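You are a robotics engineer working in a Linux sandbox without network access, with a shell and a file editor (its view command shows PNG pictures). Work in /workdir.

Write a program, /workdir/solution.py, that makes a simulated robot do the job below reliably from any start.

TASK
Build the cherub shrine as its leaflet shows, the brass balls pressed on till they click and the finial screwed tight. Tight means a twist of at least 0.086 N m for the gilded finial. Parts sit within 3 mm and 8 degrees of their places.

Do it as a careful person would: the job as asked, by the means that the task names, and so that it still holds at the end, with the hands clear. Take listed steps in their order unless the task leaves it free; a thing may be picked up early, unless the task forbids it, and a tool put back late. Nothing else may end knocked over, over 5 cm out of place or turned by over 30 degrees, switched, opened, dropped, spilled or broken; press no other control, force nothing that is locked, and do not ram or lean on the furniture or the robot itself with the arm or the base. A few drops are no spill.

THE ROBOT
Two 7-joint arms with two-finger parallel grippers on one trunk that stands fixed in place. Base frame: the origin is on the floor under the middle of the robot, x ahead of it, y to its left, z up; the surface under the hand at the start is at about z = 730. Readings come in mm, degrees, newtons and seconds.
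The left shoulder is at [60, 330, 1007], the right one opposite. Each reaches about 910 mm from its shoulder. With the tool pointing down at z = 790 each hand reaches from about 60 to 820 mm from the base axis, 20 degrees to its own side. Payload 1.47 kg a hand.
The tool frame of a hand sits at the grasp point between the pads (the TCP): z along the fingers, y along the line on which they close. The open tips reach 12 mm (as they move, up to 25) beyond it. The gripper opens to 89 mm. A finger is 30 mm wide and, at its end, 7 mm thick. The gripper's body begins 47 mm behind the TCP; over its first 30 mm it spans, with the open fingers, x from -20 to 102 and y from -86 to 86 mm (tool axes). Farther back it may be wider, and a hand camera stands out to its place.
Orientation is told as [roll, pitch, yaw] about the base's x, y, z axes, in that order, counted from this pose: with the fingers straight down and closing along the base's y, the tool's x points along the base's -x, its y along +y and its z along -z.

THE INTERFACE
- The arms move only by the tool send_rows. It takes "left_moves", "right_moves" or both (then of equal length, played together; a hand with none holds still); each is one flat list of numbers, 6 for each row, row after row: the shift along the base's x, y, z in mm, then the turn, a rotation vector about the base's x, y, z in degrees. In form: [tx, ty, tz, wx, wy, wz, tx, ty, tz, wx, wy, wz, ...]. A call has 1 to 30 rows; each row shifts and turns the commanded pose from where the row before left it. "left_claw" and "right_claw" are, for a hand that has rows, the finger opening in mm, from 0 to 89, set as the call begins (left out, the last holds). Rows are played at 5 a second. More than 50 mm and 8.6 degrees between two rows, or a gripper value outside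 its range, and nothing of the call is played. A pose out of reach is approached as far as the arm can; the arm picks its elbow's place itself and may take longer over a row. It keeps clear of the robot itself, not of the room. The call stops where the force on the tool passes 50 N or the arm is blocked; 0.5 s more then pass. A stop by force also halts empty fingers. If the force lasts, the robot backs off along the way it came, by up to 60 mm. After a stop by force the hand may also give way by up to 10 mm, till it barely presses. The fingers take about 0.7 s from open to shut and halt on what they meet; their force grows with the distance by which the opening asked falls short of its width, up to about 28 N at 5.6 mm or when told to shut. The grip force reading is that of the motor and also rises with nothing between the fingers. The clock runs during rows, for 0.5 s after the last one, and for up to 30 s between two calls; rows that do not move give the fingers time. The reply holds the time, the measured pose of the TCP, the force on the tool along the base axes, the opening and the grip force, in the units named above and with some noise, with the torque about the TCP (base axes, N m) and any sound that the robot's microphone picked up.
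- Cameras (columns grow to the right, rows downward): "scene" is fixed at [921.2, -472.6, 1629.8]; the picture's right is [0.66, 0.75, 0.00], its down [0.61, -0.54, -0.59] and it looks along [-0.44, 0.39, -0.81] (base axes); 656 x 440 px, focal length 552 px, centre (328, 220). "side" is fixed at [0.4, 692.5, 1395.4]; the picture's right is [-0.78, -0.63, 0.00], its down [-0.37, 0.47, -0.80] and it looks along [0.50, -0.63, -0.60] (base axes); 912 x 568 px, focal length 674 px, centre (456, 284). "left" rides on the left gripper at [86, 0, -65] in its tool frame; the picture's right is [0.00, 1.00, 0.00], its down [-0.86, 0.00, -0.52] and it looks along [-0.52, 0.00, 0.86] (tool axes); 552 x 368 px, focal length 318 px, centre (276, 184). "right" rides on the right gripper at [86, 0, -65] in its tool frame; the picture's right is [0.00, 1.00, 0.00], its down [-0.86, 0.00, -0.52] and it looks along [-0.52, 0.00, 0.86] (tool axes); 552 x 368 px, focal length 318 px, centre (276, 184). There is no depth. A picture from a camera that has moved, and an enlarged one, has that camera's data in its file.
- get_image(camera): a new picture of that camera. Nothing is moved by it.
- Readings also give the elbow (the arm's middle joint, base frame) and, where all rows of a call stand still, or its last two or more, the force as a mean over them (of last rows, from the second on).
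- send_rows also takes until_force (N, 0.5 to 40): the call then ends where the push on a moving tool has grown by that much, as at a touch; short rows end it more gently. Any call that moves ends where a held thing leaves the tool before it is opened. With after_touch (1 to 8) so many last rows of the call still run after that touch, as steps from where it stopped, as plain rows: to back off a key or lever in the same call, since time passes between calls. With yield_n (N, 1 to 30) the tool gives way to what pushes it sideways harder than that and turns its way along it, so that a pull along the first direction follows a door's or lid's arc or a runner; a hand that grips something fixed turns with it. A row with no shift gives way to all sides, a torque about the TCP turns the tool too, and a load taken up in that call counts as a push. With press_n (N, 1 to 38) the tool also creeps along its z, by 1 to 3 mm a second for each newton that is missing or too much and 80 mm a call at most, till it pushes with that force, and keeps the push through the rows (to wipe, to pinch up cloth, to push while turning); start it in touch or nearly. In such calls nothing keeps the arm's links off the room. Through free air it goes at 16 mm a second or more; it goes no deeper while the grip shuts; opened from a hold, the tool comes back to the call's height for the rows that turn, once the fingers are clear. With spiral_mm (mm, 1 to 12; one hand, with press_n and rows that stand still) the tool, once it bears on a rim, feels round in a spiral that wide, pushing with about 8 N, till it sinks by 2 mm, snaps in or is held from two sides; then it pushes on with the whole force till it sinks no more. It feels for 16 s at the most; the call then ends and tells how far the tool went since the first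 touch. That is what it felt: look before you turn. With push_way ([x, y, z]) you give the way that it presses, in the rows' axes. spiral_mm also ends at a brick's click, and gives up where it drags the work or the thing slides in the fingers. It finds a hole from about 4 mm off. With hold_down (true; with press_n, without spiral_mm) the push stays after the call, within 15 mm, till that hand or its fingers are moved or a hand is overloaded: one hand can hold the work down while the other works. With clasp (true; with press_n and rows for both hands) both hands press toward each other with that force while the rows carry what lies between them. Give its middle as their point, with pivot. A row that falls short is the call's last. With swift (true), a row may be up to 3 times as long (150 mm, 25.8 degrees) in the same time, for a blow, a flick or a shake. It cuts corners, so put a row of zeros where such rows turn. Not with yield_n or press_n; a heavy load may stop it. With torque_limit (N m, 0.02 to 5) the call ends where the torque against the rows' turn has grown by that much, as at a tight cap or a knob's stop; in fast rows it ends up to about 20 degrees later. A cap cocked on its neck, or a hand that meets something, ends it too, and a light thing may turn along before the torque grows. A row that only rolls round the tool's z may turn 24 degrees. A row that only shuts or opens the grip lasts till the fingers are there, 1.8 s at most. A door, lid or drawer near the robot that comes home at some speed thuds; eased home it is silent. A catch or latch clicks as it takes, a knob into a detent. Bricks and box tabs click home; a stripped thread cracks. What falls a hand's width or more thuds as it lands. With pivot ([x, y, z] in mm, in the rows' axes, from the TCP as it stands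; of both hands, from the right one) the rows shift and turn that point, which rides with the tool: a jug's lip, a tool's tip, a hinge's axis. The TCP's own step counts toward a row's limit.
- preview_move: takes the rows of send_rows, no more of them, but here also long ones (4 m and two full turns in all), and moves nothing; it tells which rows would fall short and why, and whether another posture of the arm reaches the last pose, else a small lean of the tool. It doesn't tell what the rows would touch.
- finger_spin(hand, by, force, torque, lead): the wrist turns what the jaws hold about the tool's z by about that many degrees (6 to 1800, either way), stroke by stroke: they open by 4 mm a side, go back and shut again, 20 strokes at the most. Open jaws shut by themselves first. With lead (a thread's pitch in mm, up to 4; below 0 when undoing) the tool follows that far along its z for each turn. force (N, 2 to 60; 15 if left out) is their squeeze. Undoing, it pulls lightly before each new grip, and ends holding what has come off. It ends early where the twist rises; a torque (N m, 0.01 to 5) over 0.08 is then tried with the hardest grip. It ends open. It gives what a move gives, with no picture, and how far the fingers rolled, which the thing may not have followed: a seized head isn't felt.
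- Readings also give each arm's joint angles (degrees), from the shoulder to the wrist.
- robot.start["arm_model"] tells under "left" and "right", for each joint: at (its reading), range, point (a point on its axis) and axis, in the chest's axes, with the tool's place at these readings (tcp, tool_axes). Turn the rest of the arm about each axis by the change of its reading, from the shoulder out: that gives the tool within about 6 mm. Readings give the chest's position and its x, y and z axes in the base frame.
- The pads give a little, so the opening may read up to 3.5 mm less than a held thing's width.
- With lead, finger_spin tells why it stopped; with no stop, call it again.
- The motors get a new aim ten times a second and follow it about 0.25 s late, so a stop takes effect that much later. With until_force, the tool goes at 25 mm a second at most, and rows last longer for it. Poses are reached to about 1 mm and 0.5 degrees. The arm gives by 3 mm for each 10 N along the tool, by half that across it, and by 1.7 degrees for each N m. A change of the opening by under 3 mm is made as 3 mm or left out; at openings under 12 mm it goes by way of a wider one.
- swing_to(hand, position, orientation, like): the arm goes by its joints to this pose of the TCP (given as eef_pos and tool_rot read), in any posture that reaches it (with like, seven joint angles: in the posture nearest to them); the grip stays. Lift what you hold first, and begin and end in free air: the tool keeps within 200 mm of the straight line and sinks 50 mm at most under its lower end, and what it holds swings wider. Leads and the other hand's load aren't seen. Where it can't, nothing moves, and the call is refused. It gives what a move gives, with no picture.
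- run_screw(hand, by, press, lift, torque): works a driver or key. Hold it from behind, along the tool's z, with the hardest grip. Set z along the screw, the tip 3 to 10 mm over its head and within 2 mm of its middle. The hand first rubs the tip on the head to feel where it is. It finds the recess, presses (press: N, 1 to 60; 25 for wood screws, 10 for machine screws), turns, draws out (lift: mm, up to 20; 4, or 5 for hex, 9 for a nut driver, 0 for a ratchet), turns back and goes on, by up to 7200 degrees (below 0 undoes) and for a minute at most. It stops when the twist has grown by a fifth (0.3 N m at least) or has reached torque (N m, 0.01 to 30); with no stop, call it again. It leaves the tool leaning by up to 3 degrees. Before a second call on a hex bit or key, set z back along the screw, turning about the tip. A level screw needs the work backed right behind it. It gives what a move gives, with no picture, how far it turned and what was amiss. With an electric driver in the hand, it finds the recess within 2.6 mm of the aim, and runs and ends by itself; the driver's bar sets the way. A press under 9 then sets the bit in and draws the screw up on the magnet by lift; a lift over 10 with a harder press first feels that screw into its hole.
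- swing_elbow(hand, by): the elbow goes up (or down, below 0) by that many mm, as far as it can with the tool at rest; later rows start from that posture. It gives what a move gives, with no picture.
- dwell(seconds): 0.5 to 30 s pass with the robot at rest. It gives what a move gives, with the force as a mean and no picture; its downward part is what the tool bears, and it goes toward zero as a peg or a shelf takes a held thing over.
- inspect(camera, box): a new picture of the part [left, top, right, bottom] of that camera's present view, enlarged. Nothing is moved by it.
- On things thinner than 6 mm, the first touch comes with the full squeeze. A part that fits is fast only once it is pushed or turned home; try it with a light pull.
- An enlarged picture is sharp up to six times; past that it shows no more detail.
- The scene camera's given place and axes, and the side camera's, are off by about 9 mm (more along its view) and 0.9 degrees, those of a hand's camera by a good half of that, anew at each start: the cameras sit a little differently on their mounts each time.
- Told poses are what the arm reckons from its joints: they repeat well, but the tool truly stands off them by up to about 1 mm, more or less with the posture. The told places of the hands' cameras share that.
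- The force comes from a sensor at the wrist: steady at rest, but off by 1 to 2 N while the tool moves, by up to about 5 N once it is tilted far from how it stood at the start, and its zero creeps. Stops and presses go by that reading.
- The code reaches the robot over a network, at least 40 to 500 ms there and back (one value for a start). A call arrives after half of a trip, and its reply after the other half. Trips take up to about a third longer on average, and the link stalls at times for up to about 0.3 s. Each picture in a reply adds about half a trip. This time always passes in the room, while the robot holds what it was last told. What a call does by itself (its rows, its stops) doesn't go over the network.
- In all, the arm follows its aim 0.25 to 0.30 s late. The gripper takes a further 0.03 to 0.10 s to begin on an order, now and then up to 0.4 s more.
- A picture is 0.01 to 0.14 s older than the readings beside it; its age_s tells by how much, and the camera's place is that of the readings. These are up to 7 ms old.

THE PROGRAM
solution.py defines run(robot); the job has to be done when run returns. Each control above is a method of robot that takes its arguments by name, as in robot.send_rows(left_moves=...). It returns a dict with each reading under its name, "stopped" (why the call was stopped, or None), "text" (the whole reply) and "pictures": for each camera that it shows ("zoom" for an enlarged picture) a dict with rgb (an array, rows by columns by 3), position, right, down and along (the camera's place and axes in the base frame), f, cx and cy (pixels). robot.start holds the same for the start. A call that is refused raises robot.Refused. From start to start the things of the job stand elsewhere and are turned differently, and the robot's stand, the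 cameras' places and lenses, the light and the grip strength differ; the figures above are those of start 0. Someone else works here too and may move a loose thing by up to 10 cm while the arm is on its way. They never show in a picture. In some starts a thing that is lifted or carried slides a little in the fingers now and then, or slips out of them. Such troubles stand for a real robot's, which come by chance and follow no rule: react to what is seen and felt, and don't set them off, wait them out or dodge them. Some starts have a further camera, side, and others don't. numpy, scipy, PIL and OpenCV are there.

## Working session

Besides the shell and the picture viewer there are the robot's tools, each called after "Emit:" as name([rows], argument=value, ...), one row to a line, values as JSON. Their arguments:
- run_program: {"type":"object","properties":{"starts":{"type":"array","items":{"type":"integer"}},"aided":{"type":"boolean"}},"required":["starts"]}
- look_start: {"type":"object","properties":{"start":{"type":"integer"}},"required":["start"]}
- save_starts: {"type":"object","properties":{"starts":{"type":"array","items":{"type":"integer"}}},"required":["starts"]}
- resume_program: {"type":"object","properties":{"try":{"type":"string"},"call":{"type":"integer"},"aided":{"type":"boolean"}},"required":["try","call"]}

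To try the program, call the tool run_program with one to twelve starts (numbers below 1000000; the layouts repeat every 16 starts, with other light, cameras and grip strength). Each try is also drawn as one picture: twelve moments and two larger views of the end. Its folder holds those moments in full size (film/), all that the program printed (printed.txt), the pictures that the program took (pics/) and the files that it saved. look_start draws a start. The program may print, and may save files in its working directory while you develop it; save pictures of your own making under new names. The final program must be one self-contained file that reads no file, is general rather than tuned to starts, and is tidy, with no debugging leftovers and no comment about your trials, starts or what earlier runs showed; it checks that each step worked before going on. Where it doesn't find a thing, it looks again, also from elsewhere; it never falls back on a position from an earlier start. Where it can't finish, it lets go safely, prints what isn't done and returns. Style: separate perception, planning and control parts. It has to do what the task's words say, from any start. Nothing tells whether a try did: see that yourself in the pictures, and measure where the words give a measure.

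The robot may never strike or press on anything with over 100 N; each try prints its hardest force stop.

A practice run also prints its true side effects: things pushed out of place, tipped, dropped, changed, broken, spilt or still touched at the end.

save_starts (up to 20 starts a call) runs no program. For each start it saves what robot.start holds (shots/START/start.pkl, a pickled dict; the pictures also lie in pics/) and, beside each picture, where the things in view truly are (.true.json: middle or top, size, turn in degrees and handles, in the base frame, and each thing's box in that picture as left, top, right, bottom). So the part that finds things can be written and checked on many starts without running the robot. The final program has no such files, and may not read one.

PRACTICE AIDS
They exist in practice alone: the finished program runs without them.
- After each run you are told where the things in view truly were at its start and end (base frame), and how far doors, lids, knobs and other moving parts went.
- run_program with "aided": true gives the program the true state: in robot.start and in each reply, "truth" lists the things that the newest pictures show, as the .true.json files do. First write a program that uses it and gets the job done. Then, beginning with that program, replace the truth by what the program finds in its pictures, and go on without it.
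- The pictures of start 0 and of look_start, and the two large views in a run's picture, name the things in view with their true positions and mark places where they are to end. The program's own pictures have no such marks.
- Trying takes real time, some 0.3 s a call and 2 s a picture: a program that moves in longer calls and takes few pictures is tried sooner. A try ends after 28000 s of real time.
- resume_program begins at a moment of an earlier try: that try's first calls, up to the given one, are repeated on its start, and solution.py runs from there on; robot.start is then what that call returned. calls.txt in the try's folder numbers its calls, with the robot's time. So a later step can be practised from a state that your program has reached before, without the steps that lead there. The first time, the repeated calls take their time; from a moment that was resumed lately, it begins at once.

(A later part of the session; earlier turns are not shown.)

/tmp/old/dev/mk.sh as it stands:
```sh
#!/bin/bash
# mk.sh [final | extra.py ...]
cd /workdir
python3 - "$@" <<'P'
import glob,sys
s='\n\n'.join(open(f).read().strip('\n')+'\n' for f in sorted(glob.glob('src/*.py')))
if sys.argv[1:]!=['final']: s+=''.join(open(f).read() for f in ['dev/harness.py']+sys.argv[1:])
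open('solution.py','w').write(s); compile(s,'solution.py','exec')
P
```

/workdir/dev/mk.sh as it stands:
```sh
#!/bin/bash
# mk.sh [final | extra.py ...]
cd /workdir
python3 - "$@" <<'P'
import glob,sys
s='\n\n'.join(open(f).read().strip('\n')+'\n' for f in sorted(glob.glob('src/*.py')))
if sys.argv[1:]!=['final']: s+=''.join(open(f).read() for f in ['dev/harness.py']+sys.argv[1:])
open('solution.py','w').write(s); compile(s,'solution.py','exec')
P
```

```bash
cd /workdir; dev/mk.sh; tar czf bak/src_048.tgz src dev/*.py dev/*.sh; tail -5 solution.py
```

```text
def run(robot):
    _H['robot'] = robot = _Proxy(robot); t0 = time.time()
    try: (_resume if '_resume' in globals() else _run)(robot)
    except Exception: _print(_H['n'], traceback.format_exc()[-700:]); _log(traceback.format_exc())
    _print('calls', _H['n'], 'robot s', _H.get('t'), 'real %.0f cpu %.0f' % (time.time() - t0, time.process_time()))
```

Emit:
run_program(starts=[86,87,88,89,90,91,92,93,94,95,96,97])

```text
start 86: the program ran to its end; ended at 1197 s after 689 calls; force stops 0; side effects: none; picture: runs/048_start86/film.png
truly, at the start (base frame, mm): black plinth middle [525.0, -48.0, 777.0], turned -91.0 degrees; turned leg middle [333.0, 286.0, 757.0], turned 115.0 degrees; turned leg middle [558.0, 356.0, 740.0], turned 177.0 degrees; turned leg middle [347.0, 238.0, 757.0], turned 64.0 degrees; turned leg middle [374.0, -33.0, 757.0], turned 125.0 degrees; black deck middle [483.0, 178.0, 757.0], turned -91.0 degrees; gilded timer case middle [592.0, 182.0, 816.0], turned -107.0 degrees; cherub panel middle [613.0, -349.0, 807.0], turned -91.0 degrees; resin wing middle [608.0, -221.0, 775.0], turned -91.0 degrees; candle cup middle [411.0, -294.0, 753.0],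 turned -134.0 degrees; little candle middle [626.0, -98.0, 766.0], turned 28.0 degrees; resin wing middle [538.0, -220.0, 775.0], turned -91.0 degrees; candle cup middle [410.0, -219.0, 753.0], turned -13.0 degrees; little candle middle [574.0, -168.0, 766.0], turned 63.0 degrees; halo cog middle [476.0, 315.0, 748.0], turned -142.0 degrees; oval medallion middle [536.0, -338.0, 764.0], turned -91.0 degrees
truly, at the end (base frame, mm): black plinth middle [523.0, -51.0, 777.0], turned -92.0 degrees; turned leg middle [571.0, -123.0, 777.0], turned 44.0 degrees; turned leg middle [511.0, -121.0, 777.0], turned 73.0 degrees; turned leg middle [515.0, 19.0, 777.0], turned 49.0 degrees; turned leg middle [575.0, 17.0, 777.0], turned 63.0 degrees; black deck middle [543.0, -52.0, 807.0], turned -92.0 degrees; gilded timer case middle [551.0, -53.0, 870.0], turned -91.0 degrees; cherub panel middle [514.0, -51.0, 861.0], turned -92.0 degrees; resin wing middle [556.0, 33.0, 913.0], turned 89.0 degrees; candle cup middle [473.0, -115.0, 773.0], turned 76.0 degrees; little candle middle [477.0, 17.0, 797.0], turned -122.0 degrees; resin wing middle [555.0, -139.0, 913.0], turned -91.0 degrees; candle cup middle [477.0, 16.0, 773.0], turned 152.0 degrees; little candle middle [474.0, -115.0, 797.0], turned -42.0 degrees; halo cog middle [551.0, -53.0, 927.0], turned 100.0 degrees; oval medallion middle [471.0, -49.0, 775.0], turned -92.0 degrees
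274 Step 8: the ball slipped out of the fingers.
689 The shrine is built.
calls 689 robot s 1197.4 real 1641 cpu 81

start 87: the program ran to its end; ended at 1452 s after 766 calls; force stops 0; side effects: none; picture: runs/048_start87/film.png
truly, at the start (base frame, mm): black plinth middle [475.0, -50.0, 777.0], turned -90.0 degrees; turned leg middle [330.0, 239.0, 757.0], turned 88.0 degrees; turned leg middle [564.0, 105.0, 757.0], turned 173.0 degrees; turned leg middle [496.0, 349.0, 740.0], turned -6.0 degrees; turned leg middle [297.0, 96.0, 757.0], turned 22.0 degrees; black deck middle [430.0, 175.0, 757.0], turned -90.0 degrees; gilded timer case middle [573.0, 281.0, 816.0], turned -73.0 degrees; cherub panel middle [567.0, -350.0, 807.0], turned -90.0 degrees; resin wing middle [560.0, -222.0, 775.0], turned -90.0 degrees; candle cup middle [541.0, -451.0, 742.0], turned -177.0 degrees; little candle middle [345.0, -238.0, 766.0], turned 34.0 degrees; resin wing middle [490.0, -222.0, 775.0], turned -90.0 degrees; candle cup middle [368.0, -434.0, 742.0], turned -140.0 degrees; little candle middle [438.0, -453.0, 737.0], turned 0.0 degrees; halo cog middle [590.0, -22.0, 748.0], turned -173.0 degrees; oval medallion middle [490.0, -340.0, 764.0], turned -90.0 degrees
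truly, at the end (base frame, mm): black plinth middle [474.0, -49.0, 777.0], turned -91.0 degrees; turned leg middle [464.0, 21.0, 777.0], turned -47.0 degrees; turned leg middle [523.0, -120.0, 777.0], turned 143.0 degrees; turned leg middle [463.0, -119.0, 777.0], turned -93.0 degrees; turned leg middle [525.0, 20.0, 777.0], turned -53.0 degrees; black deck middle [494.0, -50.0, 807.0], turned -90.0 degrees; gilded timer case middle [502.0, -50.0, 870.0], turned -90.0 degrees; cherub panel middle [464.0, -50.0, 861.0], turned -90.0 degrees; resin wing middle [506.0, 36.0, 913.0], turned 90.0 degrees; candle cup middle [427.0, 17.0, 773.0], turned 122.0 degrees; little candle middle [427.0, 17.0, 797.0], turned -101.0 degrees; resin wing middle [508.0, -136.0, 913.0], turned -90.0 degrees; candle cup middle [425.0, -115.0, 773.0], turned 84.0 degrees; little candle middle [426.0, -115.0, 797.0], turned 121.0 degrees; halo cog middle [502.0, -50.0, 927.0], turned 83.0 degrees; oval medallion middle [422.0, -48.0, 775.0], turned -91.0 degrees
625 Step 19: the candle needed a closer look.
766 The shrine is built.
calls 766 robot s 1452.0 real 1867 cpu 108

start 88: the program ran to its end; ended at 1716 s after 931 calls; force stops 0; side effects: none; picture: runs/048_start88/film.png
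truly, at the start (base frame, mm): black plinth middle [472.0, 100.0, 777.0], turned -89.0 degrees; turned leg middle [313.0, 464.0, 757.0], turned 88.0 degrees; turned leg middle [368.0, 147.0, 757.0], turned -175.0 degrees; turned leg middle [274.0, 177.0, 757.0], turned 131.0 degrees; turned leg middle [281.0, 108.0, 757.0], turned 108.0 degrees; black deck middle [424.0, 324.0, 757.0], turned -89.0 degrees; gilded timer case middle [556.0, 434.0, 816.0], turned 31.0 degrees; cherub panel middle [567.0, -199.0, 807.0], turned -89.0 degrees; resin wing middle [559.0, -71.0, 775.0], turned -89.0 degrees; candle cup middle [337.0, -301.0, 741.0], turned 178.0 degrees; little candle middle [302.0, -35.0, 766.0], turned 171.0 degrees; resin wing middle [489.0, -72.0, 775.0], turned -89.0 degrees; candle cup middle [357.0, -92.0, 753.0], turned -6.0 degrees; little candle middle [334.0, -198.0, 766.0], turned 20.0 degrees; halo cog middle [508.0, 236.0, 748.0], turned -166.0 degrees; oval medallion middle [490.0, -190.0, 764.0], turned -89.0 degrees
truly, at the end (base frame, mm): black plinth middle [469.0, 98.0, 777.0], turned -90.0 degrees; turned leg middle [459.0, 28.0, 777.0], turned 3.0 degrees; turned leg middle [458.0, 168.0, 777.0], turned 155.0 degrees; turned leg middle [519.0, 169.0, 777.0], turned 116.0 degrees; turned leg middle [520.0, 28.0, 777.0], turned 94.0 degrees; black deck middle [489.0, 98.0, 807.0], turned -89.0 degrees; gilded timer case middle [497.0, 99.0, 870.0], turned -89.0 degrees; cherub panel middle [460.0, 98.0, 861.0], turned -89.0 degrees; resin wing middle [498.0, 185.0, 913.0], turned 91.0 degrees; candle cup middle [421.0, 164.0, 773.0], turned 86.0 degrees; little candle middle [421.0, 164.0, 797.0], turned 51.0 degrees; resin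 wing middle [503.0, 13.0, 913.0], turned -89.0 degrees; candle cup middle [422.0, 32.0, 773.0], turned 66.0 degrees; little candle middle [422.0, 31.0, 797.0], turned -71.0 degrees; halo cog middle [496.0, 99.0, 927.0], turned -134.0 degrees; oval medallion middle [417.0, 98.0, 775.0], turned -90.0 degrees
165 Step 4: the leg slipped out of the fingers.
408 Step 10: the timer case doesn't go into its seat.
444 Step 10: the timer case doesn't go into its seat.
476 Step 11: the cherub panel slipped out of the fingers.
550 Step 11: the cherub panel doesn't go into its seat.
554 Step 11: the cherub panel slipped out of the fingers.
837 Step 17: the cup needed a closer look.
931 The shrine is built.
calls 931 robot s 1715.7 real 2300 cpu 147

start 89: the program ran to its end; ended at 1313 s after 688 calls; force stops 0; side effects: none; picture: runs/048_start89/film.png
truly, at the start (base frame, mm): black plinth middle [475.0, 100.0, 777.0], turned -90.0 degrees; turned leg middle [287.0, 330.0, 757.0], turned 112.0 degrees; turned leg middle [588.0, 251.0, 757.0], turned 100.0 degrees; turned leg middle [374.0, 138.0, 757.0], turned 167.0 degrees; turned leg middle [303.0, 282.0, 757.0], turned -13.0 degrees; black deck middle [430.0, 325.0, 757.0], turned -90.0 degrees; gilded timer case middle [592.0, 445.0, 816.0], turned 135.0 degrees; cherub panel middle [567.0, -200.0, 807.0], turned -90.0 degrees; resin wing middle [560.0, -72.0, 775.0], turned -90.0 degrees; candle cup middle [302.0, -75.0, 753.0], turned -76.0 degrees; little candle middle [586.0, -27.0, 766.0], turned -40.0 degrees; resin wing middle [490.0, -72.0, 775.0], turned -90.0 degrees; candle cup middle [331.0, -208.0, 753.0], turned -112.0 degrees; little candle middle [540.0, -291.0,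 754.0], turned 121.0 degrees; halo cog middle [532.0, 322.0, 748.0], turned 119.0 degrees; oval medallion middle [490.0, -190.0, 764.0], turned -90.0 degrees
truly, at the end (base frame, mm): black plinth middle [473.0, 99.0, 777.0], turned -90.0 degrees; turned leg middle [463.0, 29.0, 777.0], turned 112.0 degrees; turned leg middle [523.0, 29.0, 777.0], turned 105.0 degrees; turned leg middle [523.0, 169.0, 777.0], turned -90.0 degrees; black deck middle [493.0, 99.0, 807.0], turned -90.0 degrees; gilded timer case middle [501.0, 99.0, 870.0], turned -89.0 degrees; cherub panel middle [464.0, 98.0, 861.0], turned -89.0 degrees; resin wing middle [504.0, 185.0, 913.0], turned 91.0 degrees; candle cup middle [425.0, 165.0, 773.0], turned 90.0 degrees; little candle middle [424.0, 33.0, 797.0], turned 125.0 degrees; resin wing middle [508.0, 13.0, 913.0], turned -89.0 degrees; candle cup middle [425.0, 33.0, 773.0], turned 9.0 degrees; halo cog middle [501.0, 98.0, 927.0], turned 13.0 degrees; oval medallion middle [421.0, 99.0, 775.0], turned -90.0 degrees; brass ball middle [523.0, 29.0, 815.0], turned 70.0 degrees; brass ball middle [463.0, 29.0, 815.0], turned -179.0 degrees
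76 Step 1: the leg slipped out of the fingers.
370 Step 10: the timer case doesn't go into its seat.
688 The shrine is built.
calls 688 robot s 1313.3 real 1789 cpu 88

start 90: the program ran to its end; ended at 1224 s after 684 calls; force stops 0; side effects: none; picture: runs/048_start90/film.png
truly, at the start (base frame, mm): black plinth middle [478.0, 3.0, 777.0], turned -89.0 degrees; turned leg middle [358.0, 223.0, 757.0], turned -79.0 degrees; turned leg middle [355.0, 51.0, 757.0], turned -64.0 degrees; turned leg middle [636.0, 138.0, 757.0], turned -80.0 degrees; turned leg middle [440.0, 342.0, 757.0], turned 12.0 degrees; black deck middle [480.0, 225.0, 757.0], turned -90.0 degrees; gilded timer case middle [579.0, 489.0, 755.0], turned 179.0 degrees; cherub panel middle [617.0, -300.0, 807.0], turned -90.0 degrees; resin wing middle [610.0, -172.0, 775.0], turned -90.0 degrees; candle cup middle [502.0, -172.0, 753.0], turned -95.0 degrees; little candle middle [378.0, -97.0, 766.0], turned -50.0 degrees; resin wing middle [540.0, -172.0, 775.0], turned -90.0 degrees; candle cup middle [644.0, -211.0, 753.0], turned 81.0 degrees; little candle middle [570.0, -290.0, 766.0], turned -105.0 degrees; halo cog middle [590.0, 160.0, 748.0], turned -90.0 degrees; oval medallion middle [540.0, -290.0, 764.0], turned -90.0 degrees
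truly, at the end (base frame, mm): black plinth middle [478.0, 3.0, 777.0], turned -89.0 degrees; turned leg middle [466.0, 73.0, 777.0], turned -94.0 degrees; turned leg middle [469.0, -68.0, 777.0], turned -154.0 degrees; turned leg middle [526.0, 74.0, 777.0], turned 175.0 degrees; turned leg middle [529.0, -66.0, 777.0], turned -139.0 degrees; black deck middle [498.0, 3.0, 807.0], turned -88.0 degrees; gilded timer case middle [506.0, 3.0, 870.0], turned -88.0 degrees; cherub panel middle [469.0, 2.0, 861.0], turned -88.0 degrees; resin wing middle [506.0, 89.0, 913.0], turned 92.0 degrees; candle cup middle [429.0, 68.0, 773.0], turned 134.0 degrees; little candle middle [431.0, -64.0, 797.0], turned -170.0 degrees; resin wing middle [513.0, -83.0, 913.0], turned -88.0 degrees; candle cup middle [431.0, -64.0, 773.0], turned 92.0 degrees; little candle middle [429.0, 68.0, 797.0], turned 75.0 degrees; halo cog middle [505.0, 2.0, 927.0], turned 166.0 degrees; oval medallion middle [426.0, 1.0, 775.0], turned -89.0 degrees
358 Step 10: the timer case doesn't go into its seat.
684 The shrine is built.
calls 684 robot s 1223.7 real 1701 cpu 83

start 91: the program ran to its end; ended at 1107 s after 640 calls; force stops 0; side effects: none; picture: runs/048_start91/film.png
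truly, at the start (base frame, mm): black plinth middle [475.0, 100.0, 777.0], turned -90.0 degrees; turned leg middle [385.0, 435.0, 757.0], turned -176.0 degrees; turned leg middle [237.0, 340.0, 740.0], turned -90.0 degrees; turned leg middle [242.0, 248.0, 740.0], turned 88.0 degrees; turned leg middle [239.0, 389.0, 740.0], turned 91.0 degrees; black deck middle [430.0, 325.0, 757.0], turned -90.0 degrees; gilded timer case middle [598.0, 467.0, 816.0], turned 172.0 degrees; cherub panel middle [567.0, -200.0, 807.0], turned -90.0 degrees; resin wing middle [560.0, -72.0, 775.0], turned -90.0 degrees; candle cup middle [301.0, -103.0, 753.0], turned -31.0 degrees; little candle middle [582.0, 41.0, 766.0], turned -28.0 degrees; resin wing middle [490.0, -72.0, 775.0], turned -90.0 degrees; candle cup middle [307.0, -234.0, 753.0], turned -174.0 degrees; little candle middle [452.0, -293.0, 754.0], turned -83.0 degrees; halo cog middle [562.0, 260.0, 748.0], turned -94.0 degrees; oval medallion middle [490.0, -190.0, 764.0], turned -90.0 degrees
truly, at the end (base frame, mm): black plinth middle [475.0, 100.0, 777.0], turned -90.0 degrees; turned leg middle [524.0, 170.0, 777.0], turned 169.0 degrees; turned leg middle [465.0, 30.0, 777.0], turned 55.0 degrees; turned leg middle [525.0, 30.0, 777.0], turned -108.0 degrees; turned leg middle [464.0, 170.0, 777.0], turned 176.0 degrees; black deck middle [495.0, 100.0, 807.0], turned -89.0 degrees; gilded timer case middle [503.0, 99.0, 870.0], turned -89.0 degrees; cherub panel middle [472.0, 100.0, 861.0], turned 91.0 degrees; resin wing middle [505.0, 186.0, 913.0], turned 91.0 degrees; candle cup middle [427.0, 166.0, 773.0], turned 164.0 degrees; little candle middle [428.0, 34.0, 797.0], turned -148.0 degrees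; resin wing middle [509.0, 13.0, 913.0], turned -89.0 degrees; candle cup middle [427.0, 34.0, 773.0], turned -173.0 degrees; little candle middle [427.0, 166.0, 797.0], turned -141.0 degrees; halo cog middle [502.0, 99.0, 927.0], turned 133.0 degrees; oval medallion middle [423.0, 100.0, 775.0], turned -90.0 degrees
640 The shrine is built.
calls 640 robot s 1107.3 real 1533 cpu 96

start 92: the program ran to its end; ended at 1271 s after 749 calls; force stops 0; side effects: none; picture: runs/048_start92/film.png
truly, at the start (base frame, mm): black plinth middle [448.0, 87.0, 777.0], turned -5.0 degrees; turned leg middle [349.0, 365.0, 757.0], turned -173.0 degrees; turned leg middle [327.0, 278.0, 757.0], turned 174.0 degrees; turned leg middle [288.0, 210.0, 740.0], turned -86.0 degrees; turned leg middle [409.0, 303.0, 757.0], turned -117.0 degrees; black deck middle [480.0, 325.0, 757.0], turned -90.0 degrees; gilded timer case middle [657.0, 385.0, 816.0], turned 145.0 degrees; cherub panel middle [617.0, -200.0, 807.0], turned -90.0 degrees; resin wing middle [610.0, -72.0, 775.0], turned -90.0 degrees; candle cup middle [377.0, -168.0, 753.0], turned -142.0 degrees; little candle middle [606.0, -300.0, 737.0], turned 180.0 degrees; resin wing middle [540.0, -72.0, 775.0], turned -90.0 degrees; candle cup middle [551.0, -313.0, 742.0], turned -176.0 degrees; little candle middle [607.0, -9.0, 766.0], turned -117.0 degrees; halo cog middle [603.0, 265.0, 748.0], turned -78.0 degrees; oval medallion middle [540.0, -190.0, 764.0], turned -90.0 degrees
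truly, at the end (base frame, mm): black plinth middle [447.0, 88.0, 777.0], turned -5.0 degrees; turned leg middle [376.0, 84.0, 777.0], turned 172.0 degrees; turned leg middle [381.0, 144.0, 777.0], turned -140.0 degrees; turned leg middle [516.0, 73.0, 777.0], turned -138.0 degrees; turned leg middle [521.0, 133.0, 777.0], turned -87.0 degrees; black deck middle [449.0, 108.0, 807.0], turned -5.0 degrees; gilded timer case middle [450.0, 115.0, 870.0], turned -5.0 degrees; cherub panel middle [447.0, 79.0, 861.0], turned -5.0 degrees; resin wing middle [364.0, 126.0, 913.0], turned 175.0 degrees; candle cup middle [377.0, 46.0, 773.0], turned 38.0 degrees; little candle middle [509.0, 34.0, 797.0], turned 150.0 degrees; resin wing middle [536.0, 111.0, 913.0], turned -5.0 degrees; candle cup middle [509.0, 35.0, 773.0], turned 169.0 degrees; little candle middle [377.0, 45.0, 797.0], turned -162.0 degrees; halo cog middle [449.0, 115.0, 927.0], turned 71.0 degrees; oval medallion middle [442.0, 36.0, 775.0], turned -5.0 degrees
201 Step 6: the fingers missed the ball.
490 Step 14: the cog slipped out of the fingers.
749 Not done: tightening the finial.
calls 749 robot s 1271.0 real 1718 cpu 105

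start 93: the program ran to its end; ended at 1324 s after 691 calls; force stops 0; side effects: none; picture: runs/048_start93/film.png
truly, at the start (base frame, mm): black plinth middle [537.0, 29.0, 777.0], turned 2.0 degrees; turned leg middle [578.0, 132.0, 757.0], turned -45.0 degrees; turned leg middle [393.0, 157.0, 757.0], turned -33.0 degrees; turned leg middle [501.0, 404.0, 757.0], turned 73.0 degrees; turned leg middle [299.0, 237.0, 741.0], turned -85.0 degrees; black deck middle [480.0, 275.0, 757.0], turned -90.0 degrees; gilded timer case middle [615.0, 384.0, 816.0], turned 11.0 degrees; cherub panel middle [617.0, -250.0, 807.0], turned -90.0 degrees; resin wing middle [610.0, -122.0, 775.0], turned -90.0 degrees; candle cup middle [350.0, -353.0, 742.0], turned 1.0 degrees; little candle middle [369.0, 23.0, 766.0], turned -167.0 degrees; resin wing middle [540.0, -122.0, 775.0], turned -90.0 degrees; candle cup middle [628.0, -348.0, 741.0], turned 0.0 degrees; little candle middle [506.0, -312.0, 766.0], turned 64.0 degrees; halo cog middle [634.0, 167.0, 748.0], turned 44.0 degrees; oval medallion middle [540.0, -240.0, 764.0], turned -90.0 degrees
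truly, at the end (base frame, mm): black plinth middle [538.0, 28.0, 777.0], turned 2.0 degrees; turned leg middle [466.0, 76.0, 777.0], turned -60.0 degrees; turned leg middle [606.0, 81.0, 777.0], turned -123.0 degrees; turned leg middle [468.0, 16.0, 777.0], turned 102.0 degrees; turned leg middle [608.0, 21.0, 777.0], turned 31.0 degrees; black deck middle [537.0, 48.0, 807.0], turned 2.0 degrees; gilded timer case middle [537.0, 56.0, 870.0], turned 3.0 degrees; cherub panel middle [539.0, 19.0, 861.0], turned 2.0 degrees; resin wing middle [451.0, 54.0, 913.0], turned -177.0 degrees; candle cup middle [474.0, -22.0, 773.0], turned -74.0 degrees; little candle middle [606.0, -17.0, 797.0], turned -77.0 degrees; resin wing middle [623.0, 65.0, 913.0], turned 3.0 degrees; candle cup middle [606.0, -17.0, 773.0], turned 22.0 degrees; little candle middle [474.0, -22.0, 797.0], turned -26.0 degrees; halo cog middle [538.0, 56.0, 927.0], turned -75.0 degrees; oval medallion middle [539.0, -24.0, 775.0], turned 2.0 degrees
691 The shrine is built.
calls 691 robot s 1323.8 real 1757 cpu 90

start 94: the program ran to its end; ended at 1320 s after 750 calls; force stops 0; side effects: none; picture: runs/048_start94/film.png
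truly, at the start (base frame, mm): black plinth middle [396.0, 18.0, 777.0], turned 13.0 degrees; turned leg middle [564.0, 194.0, 757.0], turned -23.0 degrees; turned leg middle [355.0, 306.0, 757.0], turned -47.0 degrees; turned leg middle [339.0, 156.0, 757.0], turned -133.0 degrees; turned leg middle [427.0, 145.0, 757.0], turned -96.0 degrees; black deck middle [514.0, 337.0, 757.0], turned 93.0 degrees; gilded timer case middle [602.0, 335.0, 816.0], turned -90.0 degrees; cherub panel middle [617.0, -250.0, 807.0], turned -90.0 degrees; resin wing middle [610.0, -122.0, 775.0], turned -90.0 degrees; candle cup middle [421.0, -338.0, 742.0], turned -45.0 degrees; little candle middle [478.0, -360.0, 754.0], turned 18.0 degrees; resin wing middle [540.0, -122.0, 775.0], turned -90.0 degrees; candle cup middle [642.0, -34.0, 753.0], turned 92.0 degrees; little candle middle [532.0, -179.0, 766.0], turned 89.0 degrees; halo cog middle [612.0, 145.0, 748.0], turned 159.0 degrees; oval medallion middle [540.0, -240.0, 764.0], turned -90.0 degrees
truly, at the end (base frame, mm): black plinth middle [395.0, 17.0, 777.0], turned 12.0 degrees; turned leg middle [317.0, 52.0, 777.0], turned -6.0 degrees; turned leg middle [466.0, 22.0, 777.0], turned -77.0 degrees; turned leg middle [454.0, 81.0, 777.0], turned 64.0 degrees; turned leg middle [329.0, -7.0, 777.0], turned -135.0 degrees; black deck middle [391.0, 37.0, 807.0], turned 12.0 degrees; gilded timer case middle [389.0, 44.0, 870.0], turned 12.0 degrees; cherub panel middle [397.0, 8.0, 861.0], turned 12.0 degrees; resin wing middle [304.0, 30.0, 913.0], turned -168.0 degrees; candle cup middle [470.0, -16.0, 773.0], turned -45.0 degrees; little candle middle [341.0, -44.0, 797.0], turned 3.0 degrees; resin wing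 middle [473.0, 67.0, 913.0], turned 12.0 degrees; candle cup middle [341.0, -44.0, 773.0], turned -88.0 degrees; little candle middle [470.0, -16.0, 797.0], turned 89.0 degrees; halo cog middle [389.0, 44.0, 927.0], turned 54.0 degrees; oval medallion middle [406.0, -34.0, 775.0], turned 12.0 degrees
652 Step 20: the medallion doesn't go into its seat.
750 The shrine is built.
calls 750 robot s 1319.6 real 1853 cpu 73

start 95: the program ran to its end; ended at 1231 s after 712 calls; force stops 0; side effects: none; picture: runs/048_start95/film.png
truly, at the start (base frame, mm): black plinth middle [487.0, -61.0, 777.0], turned 180.0 degrees; turned leg middle [334.0, 126.0, 740.0], turned 90.0 degrees; turned leg middle [344.0, 76.0, 740.0], turned 88.0 degrees; turned leg middle [435.0, 236.0, 757.0], turned 141.0 degrees; turned leg middle [551.0, 363.0, 740.0], turned -2.0 degrees; black deck middle [530.0, 175.0, 757.0], turned -90.0 degrees; gilded timer case middle [684.0, 276.0, 816.0], turned -22.0 degrees; cherub panel middle [667.0, -350.0, 807.0], turned -90.0 degrees; resin wing middle [660.0, -222.0, 775.0], turned -90.0 degrees; candle cup middle [652.0, -435.0, 742.0], turned -84.0 degrees; little candle middle [507.0, -449.0, 737.0], turned 0.0 degrees; resin wing middle [590.0, -222.0, 775.0], turned -90.0 degrees; candle cup middle [405.0, -262.0, 753.0], turned 88.0 degrees; little candle middle [463.0, -380.0, 766.0], turned -149.0 degrees; halo cog middle [640.0, 110.0, 748.0], turned -90.0 degrees; oval medallion middle [590.0, -340.0, 764.0], turned -90.0 degrees
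truly, at the end (base frame, mm): black plinth middle [487.0, -60.0, 777.0], turned 180.0 degrees; turned leg middle [557.0, -50.0, 777.0], turned 176.0 degrees; turned leg middle [417.0, -50.0, 777.0], turned 126.0 degrees; turned leg middle [557.0, -110.0, 777.0], turned -10.0 degrees; turned leg middle [417.0, -110.0, 777.0], turned 108.0 degrees; black deck middle [487.0, -80.0, 807.0], turned 180.0 degrees; gilded timer case middle [488.0, -88.0, 870.0], turned 180.0 degrees; cherub panel middle [488.0, -50.0, 861.0], turned 180.0 degrees; resin wing middle [574.0, -92.0, 913.0], turned 0.0 degrees; candle cup middle [421.0, -12.0, 773.0], turned 65.0 degrees; little candle middle [422.0, -12.0, 797.0], turned -120.0 degrees; resin wing middle [401.0, -92.0, 913.0], turned 180.0 degrees; candle cup middle [553.0, -13.0, 773.0], turned 13.0 degrees; little candle middle [553.0, -13.0, 797.0], turned 1.0 degrees; halo cog middle [488.0, -88.0, 927.0], turned 164.0 degrees; oval medallion middle [487.0, -9.0, 775.0], turned 180.0 degrees
620 Step 19: the candle isn't where it was.
712 The shrine is built.
calls 712 robot s 1231.2 real 1827 cpu 96

start 96: the program ran to its end; ended at 1597 s after 1009 calls; force stops 1, the hardest at 50 N; side effects: none; picture: runs/048_start96/film.png
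truly, at the start (base frame, mm): black plinth middle [530.0, -47.0, 777.0], turned -27.0 degrees; turned leg middle [350.0, -2.0, 757.0], turned -106.0 degrees; turned leg middle [401.0, 126.0, 757.0], turned 95.0 degrees; turned leg middle [485.0, 315.0, 757.0], turned 76.0 degrees; turned leg middle [287.0, 326.0, 740.0], turned 85.0 degrees; black deck middle [458.0, 214.0, 757.0], turned 164.0 degrees; gilded timer case middle [636.0, 278.0, 816.0], turned -100.0 degrees; cherub panel middle [608.0, -349.0, 807.0], turned -91.0 degrees; resin wing middle [603.0, -221.0, 775.0], turned -91.0 degrees; candle cup middle [565.0, -245.0, 753.0], turned 52.0 degrees; little candle middle [345.0, -230.0, 766.0], turned 93.0 degrees; resin wing middle [533.0, -220.0, 775.0], turned -91.0 degrees; candle cup middle [378.0, -85.0, 753.0], turned -155.0 degrees; little candle middle [519.0, -403.0, 766.0], turned 27.0 degrees; halo cog middle [618.0, 161.0, 748.0], turned 108.0 degrees; oval medallion middle [531.0, -338.0, 764.0], turned -91.0 degrees
truly, at the end (base frame, mm): black plinth middle [531.0, -48.0, 777.0], turned -27.0 degrees; turned leg middle [492.0, 29.0, 777.0], turned -107.0 degrees; turned leg middle [464.0, -25.0, 777.0], turned 113.0 degrees; turned leg middle [616.0, -36.0, 777.0], turned 77.0 degrees; turned leg middle [589.0, -89.0, 777.0], turned -175.0 degrees; black deck middle [540.0, -30.0, 807.0], turned -27.0 degrees; gilded timer case middle [545.0, -23.0, 870.0], turned -27.0 degrees; cherub panel middle [527.0, -56.0, 861.0], turned -27.0 degrees; resin wing middle [470.0, 20.0, 913.0], turned 153.0 degrees; candle cup middle [451.0, -61.0, 773.0], turned -84.0 degrees; little candle middle [451.0, -61.0, 797.0], turned 93.0 degrees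; resin wing middle [623.0, -59.0, 913.0], turned -27.0 degrees; candle cup middle [568.0, -120.0, 773.0], turned 131.0 degrees; halo cog middle [544.0, -23.0, 927.0], turned 79.0 degrees; oval medallion middle [507.0, -94.0, 775.0], turned -27.0 degrees; brass ball middle [616.0, -35.0, 815.0], turned -68.0 degrees
104 Step 1: the fingers missed the leg.
292 Step 7: the ball slipped out of the fingers.
409 Step 9: the ball slipped out of the fingers.
540 Step 10: the timer case doesn't go into its seat.
561 Step 10: the timer case slipped out of the fingers.
594 Step 10: the timer case slipped out of the fingers.
1009 The shrine is built.
calls 1009 robot s 1596.9 real 2115 cpu 171

start 97: the program ran to its end; ended at 1212 s after 619 calls; force stops 0; side effects: none; picture: runs/048_start97/film.png
truly, at the start (base frame, mm): black plinth middle [525.0, 50.0, 777.0], turned -90.0 degrees; turned leg middle [539.0, 387.0, 757.0], turned -4.0 degrees; turned leg middle [440.0, 404.0, 757.0], turned -154.0 degrees; turned leg middle [372.0, 104.0, 757.0], turned -66.0 degrees; turned leg middle [573.0, 212.0, 757.0], turned -30.0 degrees; black deck middle [446.0, 289.0, 757.0], turned 10.0 degrees; gilded timer case middle [634.0, 394.0, 816.0], turned 62.0 degrees; cherub panel middle [617.0, -250.0, 807.0], turned -90.0 degrees; resin wing middle [610.0, -122.0, 775.0], turned -90.0 degrees; candle cup middle [611.0, -346.0, 742.0], turned 98.0 degrees; little candle middle [346.0, -170.0, 766.0], turned -177.0 degrees; resin wing middle [540.0, -122.0, 775.0], turned -90.0 degrees; candle cup middle [391.0, -1.0, 753.0], turned 172.0 degrees; little candle middle [466.0, -137.0, 766.0], turned 149.0 degrees; halo cog middle [632.0, 161.0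, 748.0], turned 159.0 degrees; oval medallion middle [540.0, -240.0, 764.0], turned -90.0 degrees
truly, at the end (base frame, mm): black plinth middle [525.0, 49.0, 777.0], turned -90.0 degrees; turned leg middle [514.0, -21.0, 777.0], turned 41.0 degrees; turned leg middle [575.0, -21.0, 777.0], turned -154.0 degrees; turned leg middle [575.0, 119.0, 777.0], turned -50.0 degrees; turned leg middle [515.0, 119.0, 777.0], turned -89.0 degrees; black deck middle [545.0, 49.0, 807.0], turned -90.0 degrees; gilded timer case middle [553.0, 49.0, 870.0], turned -89.0 degrees; cherub panel middle [516.0, 49.0, 861.0], turned -90.0 degrees; resin wing middle [556.0, 135.0, 913.0], turned 91.0 degrees; candle cup middle [476.0, -16.0, 773.0], turned -7.0 degrees; little candle middle [476.0, -17.0, 797.0], turned 33.0 degrees; resin wing middle [557.0, -37.0, 913.0], turned -89.0 degrees; candle cup middle [477.0, 116.0, 773.0], turned 96.0 degrees; little candle middle [477.0, 116.0, 797.0], turned -46.0 degrees; halo cog middle [553.0, 48.0, 927.0], turned 55.0 degrees; oval medallion middle [473.0, 50.0, 775.0], turned -90.0 degrees
619 The shrine is built.
calls 619 robot s 1211.5 real 1616 cpu 73
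```

```bash
cd /workdir
cd dev; cat lib.py | head -80; cat lg.py; cat harness.py
```

```text
import glob,sys,pickle,time,os
sys.path.insert(0,'/workdir/dev')
for _f in sorted(glob.glob('/workdir/src/*.py')): exec(compile(open(_f).read(),_f,'exec'))
exec(compile(open('/workdir/dev/harness.py').read(),'harness','exec')); print=_print; ld=_load; dump=_dump; desc=_desc; ovl=_draw
from sheet import sheet,gam
np.set_printoptions(precision=2,suppress=True,linewidth=170)
def rectify(p,T,xr,yr,s,g=0.6,tick=10):
    X,Y=np.meshgrid(np.arange(xr[0],xr[1],1/s),np.arange(yr[1],yr[0],-1/s))
    W=transform(inverse(p['T'])@T,np.stack([X,Y,0*X],-1))
    uv=W[...,:2]/W[...,2:]*p['f']+[p['cx']-.5,p['cy']-.5]
    im=gam(cv2.remap(p['rgb'],uv.astype('f'),None,cv2.INTER_CUBIC),g); o=im.copy()
    for x in range(-1000,1000,tick):
        if xr[0]<x<xr[1]:
            u=int(round((x-xr[0])*s)); o[:,u]=(255,0,0) if x==0 else (0,255,255)
            if x%(2*tick)==0: cv2.putText(im,str(x),(u-8,im.shape[0]-3),0,.35,(255,0,0),1)
        if yr[0]<x<yr[1]:
            v=int(round((yr[1]-x)*s)); o[v]=(255,0,0) if x==0 else (0,255,255)
            if x%(2*tick)==0: cv2.putText(im,str(x),(0,v+3),0,.35,(255,0,0),1)
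    return cv2.addWeighted(im,.8,o,.2,0)
def told(p):
    T=np.eye(4); T[:3]=np.column_stack([p[k] for k in("right","down","along","position")]); return T
def vec(T): return np.r_[T[:3,3],turn_between(np.eye(4),T)]
def mat(x): return shift(*x[:3])@turn(*x[3:])
def load(s): return pickle.load(open(glob.glob(f'/workdir/runs/00[67]_start{s}/data.pkl')[0],'rb'))
def mkview(p,mount):
    T=told(p)@inverse(CAMERA); T[:3,3]=p['read'][p['cam']+'_eef_pos']
    v=View(p,T@mount,fingers(p['read'][p['cam']+'_finger_gap'],T)); v.tool=T; v.tag=p['tag']; v.cam=p['cam']; return v

def survey_data(s):
    M=pickle.load(open('/workdir/dev/mounts.pkl','rb')); D=load(s); V=[mkview(p,M[s,p['cam']]) for p in D['pics']]
    cast={v.cam:colour_cast(v) for v in V if v.tag=='over'}
    for v in V: v.cast=cast[v.cam]; v.doubt=.6
    return D,V
def rundir(a): return sorted(glob.glob('/workdir/runs/*'+a if '_' in str(a) else f'/workdir/runs/*_start{a}'))[-1]
def ldf(run,pat,sub='fits'): return ld(sorted(glob.glob(f'{rundir(run)}/{sub}/*{pat}*.pkl'))[0])
def zoom(view,point,mm,bodies=(),hiders=(),g=.5,size=500):
    """crop of about mm width round a 3D point, with the bodies' edges dotted"""
    c=view.project(np.array(point,float)); k=size/(mm/view.pixel_size(np.array(point,float))); o=size/2-k*c
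    im=cv2.warpAffine(gam(view.rgb,g),np.c_[k*np.eye(2),o],(size,size),flags=cv2.INTER_CUBIC)
    for b,col in zip(bodies,[(255,0,0),(0,255,0),(0,90,255),(255,255,0)]*9):
        t=Trace(b,view,[h for h in (*hiders,*bodies) if h is not b],1500)
        for u in np.round(view.project(transform(b.pose,t.points))*k+o).astype(int):
            if 0<=u[0]<size and 0<=u[1]<size: im[u[1],u[0]]=col
    return im
def show(ims,cols=3,scale=1,tags=None): sheet(ims,tags or range(len(ims)),'/tmp/s.png',cols,scale)
def trace_find():
    """print every recognise() made by find()"""
    def rec(g,v,h,r):
        t,res=_recognise(g,v,h,r); top=_sys._getframe(1).f_locals.get('top',0)
        print('   try top %.2f'%top,desc(g[0]),len(g),'views',len(v),'->',desc(t),'ext %.0f'%res.extent); return t,res
    globals()['recognise']=rec
def truth(s):
    import json
    out={}
    for f in glob.glob(f'/workdir/shots/{s%16}/pics/*.true.json'):
        d=json.load(open(f))
        for t in (d if isinstance(d,list) else d['things']): out[str(t.get('centre'))]=t
    return list(out.values())
#!/usr/bin/env python3
# lg.py RUN [from to] [-g regex] : compact log view
import sys,re,glob
a=sys.argv[1:]; g=None; W=230
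if '-g' in a: i=a.index('-g'); g=a[i+1]; del a[i:i+2]
if '-w' in a: i=a.index('-w'); W=int(a[i+1]); del a[i:i+2]
d=sorted(glob.glob('/workdir/runs/*'+a[0]) if '_' in a[0] else glob.glob('/workdir/runs/*_start'+a[0]))[-1]
lo,hi=(int(a[1]),int(a[2])) if len(a)>2 else (0,1e9); n=0
for l in open(d+'/log.txt'):
    m=re.match(r'(\d+) ',l)
    if m: n=int(m.group(1))
    if l.startswith('Traceback'): break
    if not lo<=n<=hi: continue
    if g and not re.search(g,l): continue
    if not g and re.match(r'\d+ (\w (inspect|get_image)|t[\d/]+ \w dwell)',l): continue
    l=re.sub(r"(left|right) joints allow a turn about the tool's z of: \[.*?\] ?",'',l.rstrip())
    l=l.replace('send_rows','rows').replace('[0.0 0.0 0.0 0.0 0.0 0.0]','0').replace('-0.0 ','0 ').replace('-0.0]','0]')
    l=re.sub(r'(\d)\.0?(?=[ \]}])',r'\1',l); l=re.sub(r' +',' ',l)
    print(l[:W])

# ======================= development harness (not part of the final program) =======================
import pickle, time, os, traceback, functools, io
np.set_printoptions(precision=2, suppress=True, linewidth=200)
def _vec(T): return np.r_[T[:3,3], turn_between(np.eye(4), T)]
class _P(pickle.Pickler):
    def persistent_id(self, o):
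        if isinstance(o, _Proxy): return 'ROBOT'
        return _IDS.get(id(o))
class _U(pickle.Unpickler):
    def persistent_load(self, k): return _H.get('robot') if k == 'ROBOT' else eval(k, globals())
def _dump(o, f):
    with open(f, 'wb') as h: _P(h).dump(o)
def _load(f): return _U(open(f, 'rb')).load()
_H = dict(n=0, k=0, t0=time.time())
_IDS = {}
for _n, _o in list(globals().items()):
    if isinstance(_o, (Kind, Shape)) or isinstance(_o, type) and _o.__module__ == Kind.__module__: _IDS[id(_o)] = _n
    if isinstance(_o, Kind): _IDS[id(_o.shape)] = _n + '.shape'
for _n, _o in enumerate(STEPS): _IDS[id(_o)] = f'STEPS[{_n}]'
def _log(*a):
    with open('log.txt', 'a') as f: _print(*a, file=f)
import builtins; _print = builtins.print
def print(*a):
    _log('>>', *a)
    if not str(a[0]).startswith(' '): _print(_H['n'], *a)
def _track(r):
    for t in r.get('truth') or []:
        if 'centre' not in t: continue
        known = _H.setdefault('seen', {}).setdefault(t['name'], []); m = np.array(t['centre'])
        if all(length(m - k) > 8 for k in known):
            known.append(m); _log('  TRUE', t['name'], m, t.get('yaw'), t.get('tilt'), len(known))
    _H['truth'] = r.get('truth')
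class _Proxy:
    def __init__(s, r): _track(r.start); s.r = r; s.start = r.start; s.Refused = r.Refused
    def __getattr__(s, name):
        def f(**k):
            side = k.get('hand') or k.get('camera') or ('left' if 'left_moves' in k else 'right' if 'right_moves' in k else _H.get('side', 'left')); _H['side'] = side
            d = {a.replace(side + '_', ''): (f"{len(v)//6}x{np.reshape(v, (-1, 6)).sum(0).round(1).tolist()}" if a.endswith('moves') else np.round(v, 1).tolist() if not isinstance(v, (str, bool)) else v) for a, v in k.items() if a not in ('like', 'hand', 'camera')}
            _H['n'] += 1
            try: r = getattr(s.r, name)(**k)
            except s.Refused as e: _log(_H['n'], name, d, 'REFUSED', e); raise
            if side + '_eef_pos' in r:
                extra = ' '.join(l for l in r['text'].split('\n') if not l.startswith(('time_s', 'left_', 'right_', 'chest', 'left joints', 'right joints'))).replace('the force on the tool changed by as much as was asked', 'TOUCH').split('; the commanded pose')[0]
                g = lambda n: str(r.get(side + '_' + n)).replace(', ', ' ')
                _log(_H['n'], 't%.0f/%.0f' % (r['time_s'], time.time() - _H['t0']), side[0], name, '' if name in ('dwell', 'swing_to') else str(d).replace("'", '').replace(', ', ' '), '->', g('eef_pos'), g('tool_rot'), 'F' + g('force'), 'g' + g('finger_gap'), 'T' + g('wrist_torque') if r.get('stopped') or 'press_n' in k else '', extra)
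                _H['t'] = r['time_s']
            else: _log(_H['n'], side[0], name, d)
            if name in ('get_image', 'inspect'): _track(r)
            return r
        return f
def _draw(view, body, hiders, size=(400, 300)):
    im = (255 * (view.rgb / 255.) ** .7).astype(np.uint8)
    uv = view.project(body.corners); lo, hi = np.clip([uv.min(0), uv.max(0)], 0, im.shape[1::-1])
    k = min(np.array(size) / (hi - lo + 30)); o = np.array(size) / 2 - k * (lo + hi) / 2
    im = cv2.warpAffine(im, np.c_[k * np.eye(2), o], size, flags=cv2.INTER_CUBIC)
    t = Trace(body, view, hiders, 500); t.search(body.pose, .25)
    for u, q in zip(np.round(view.project(t.origins) * k + o).astype(int), t.support(body.pose)):
        if 0 <= u[0] < size[0] and 0 <= u[1] < size[1]: im[u[1], u[0]] = (0, 90, 255) if q > .4 else (255, 0, 0)
    return im
def _note(tag, body, result, views, hiders, args):
    _H['k'] += 1; os.makedirs('fits', exist_ok=True); name = f"fits/{_H['n']:04d}_{_H['k']:03d}_{tag}_{body.kind.name.split()[-1]}"
    d = np.r_[transform(result.pose, body.shape.middle) - body.middle, turn_between(body.pose, result.pose)]
    _log('  FIT', name[5:], 'sup %.2f ext %.0f' % (result.support, result.extent), 'moved', d.round(2))
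    if views: cv2.imwrite(name + '.png', _draw(views[-1], Body(body.shape, result.pose), hiders)[..., ::-1])
    _dump(args, name + '.pkl')
_fit, _recognise = fit, recognise
import sys as _sys
def fit(body, views, slack, reach, hiders=(), **k):
    r = _fit(body, views, slack, reach, hiders, **k); who = _sys._getframe(1).f_code.co_name
    if 'robot' in _H and who != 'fitted' and not _H.get('quiet') and hasattr(body, 'kind'): _note(who, body, r, views, hiders, (body, views, slack, reach, hiders, k, r))
    return r
def recognise(guesses, views, hiders, reach):
    t, r = _recognise(guesses, views, hiders, reach); who = _sys._getframe(1).f_code.co_name
    if 'robot' in _H and who != 'find': _note(who, guesses[0], r, views, hiders, (guesses, views, hiders, reach))
    return t, r
def _wrap(cls, name, before=None, after=None):
    f = getattr(cls, name)
    @functools.wraps(f)
    def g(*a, **k):
        if 'robot' not in _H: return f(*a, **k)
        if before: before(*a, **k)
        t = time.process_time(); r = f(*a, **k)
        if after: after(r, time.process_time() - t, *a, **k)
        return r
    setattr(cls, name, g)
def _ck(tag):
    def f(*a, **k):
        os.makedirs('ck', exist_ok=True); _dump(a, f"ck/{_H['n']:04d}_{tag}.pkl"); _log('CK', _H['n'], tag, *[x.kind.name for x in a if isinstance(x, Step)])
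    return f
def _desc(t): return f"{t.kind.name} {t.middle.round().astype(int).tolist()} up{t.pose[2,2]:.1f} s{t.support:.2f}"
for _n in ('do', 'seat', 'insert', 'screw_on', 'recover', 'check_seat'): _wrap(Builder, _n, _ck(_n))
_wrap(Scene, 'take_stock', _ck('stock'), lambda r, t, s, v, c, rad: _log('STOCK %.1fs' % t, {k.name: n for k, n in s.surplus().items() if n}, '; '.join(_desc(x) for x in s.shrine[:1] + s.loose if length((x.middle - c)[:2]) < rad)))
_wrap(Builder, 'pick', lambda b, h, m: _log('MOVE', m.arm.side, _desc(m.thing), '->', m.goal.middle.round(), 'cost %.1f' % m.cost, 'w', m.grasp.width, 'lean', angle_between(m.pick[:3, 2], -UP).round(), angle_between(m.place[:3, 2], -UP).round()))
_wrap(Builder, 'peck', None, lambda r, t, b, h, home, *a, **k: _log('>> peck', h.held.kind.name, 'IN' if r < ENTERED[h.held.kind] else 'rim', h.way_to(home).round(2)))
_find_fallen = find_fallen
def find_fallen(kind, views, scene, centre, radius, least):
    _H['quiet'] = 1; t = _find_fallen(kind, views, scene, centre, radius, least); _H['quiet'] = 0
    if 'robot' in _H:
        _ck('fallen')(kind, views, scene, centre, radius, least); _log('>> fallen r%d' % radius, t and _desc(t))
        if t: _note('fallen', t, Fit(t.pose, t.support, 0), views, scene.hiders(), None)
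    return t
_run = run
def run(robot):
    _H['robot'] = robot = _Proxy(robot); t0 = time.time()
    try: (_resume if '_resume' in globals() else _run)(robot)
    except Exception: _print(_H['n'], traceback.format_exc()[-700:]); _log(traceback.format_exc())
    _print('calls', _H['n'], 'robot s', _H.get('t'), 'real %.0f cpu %.0f' % (time.time() - t0, time.process_time()))
```

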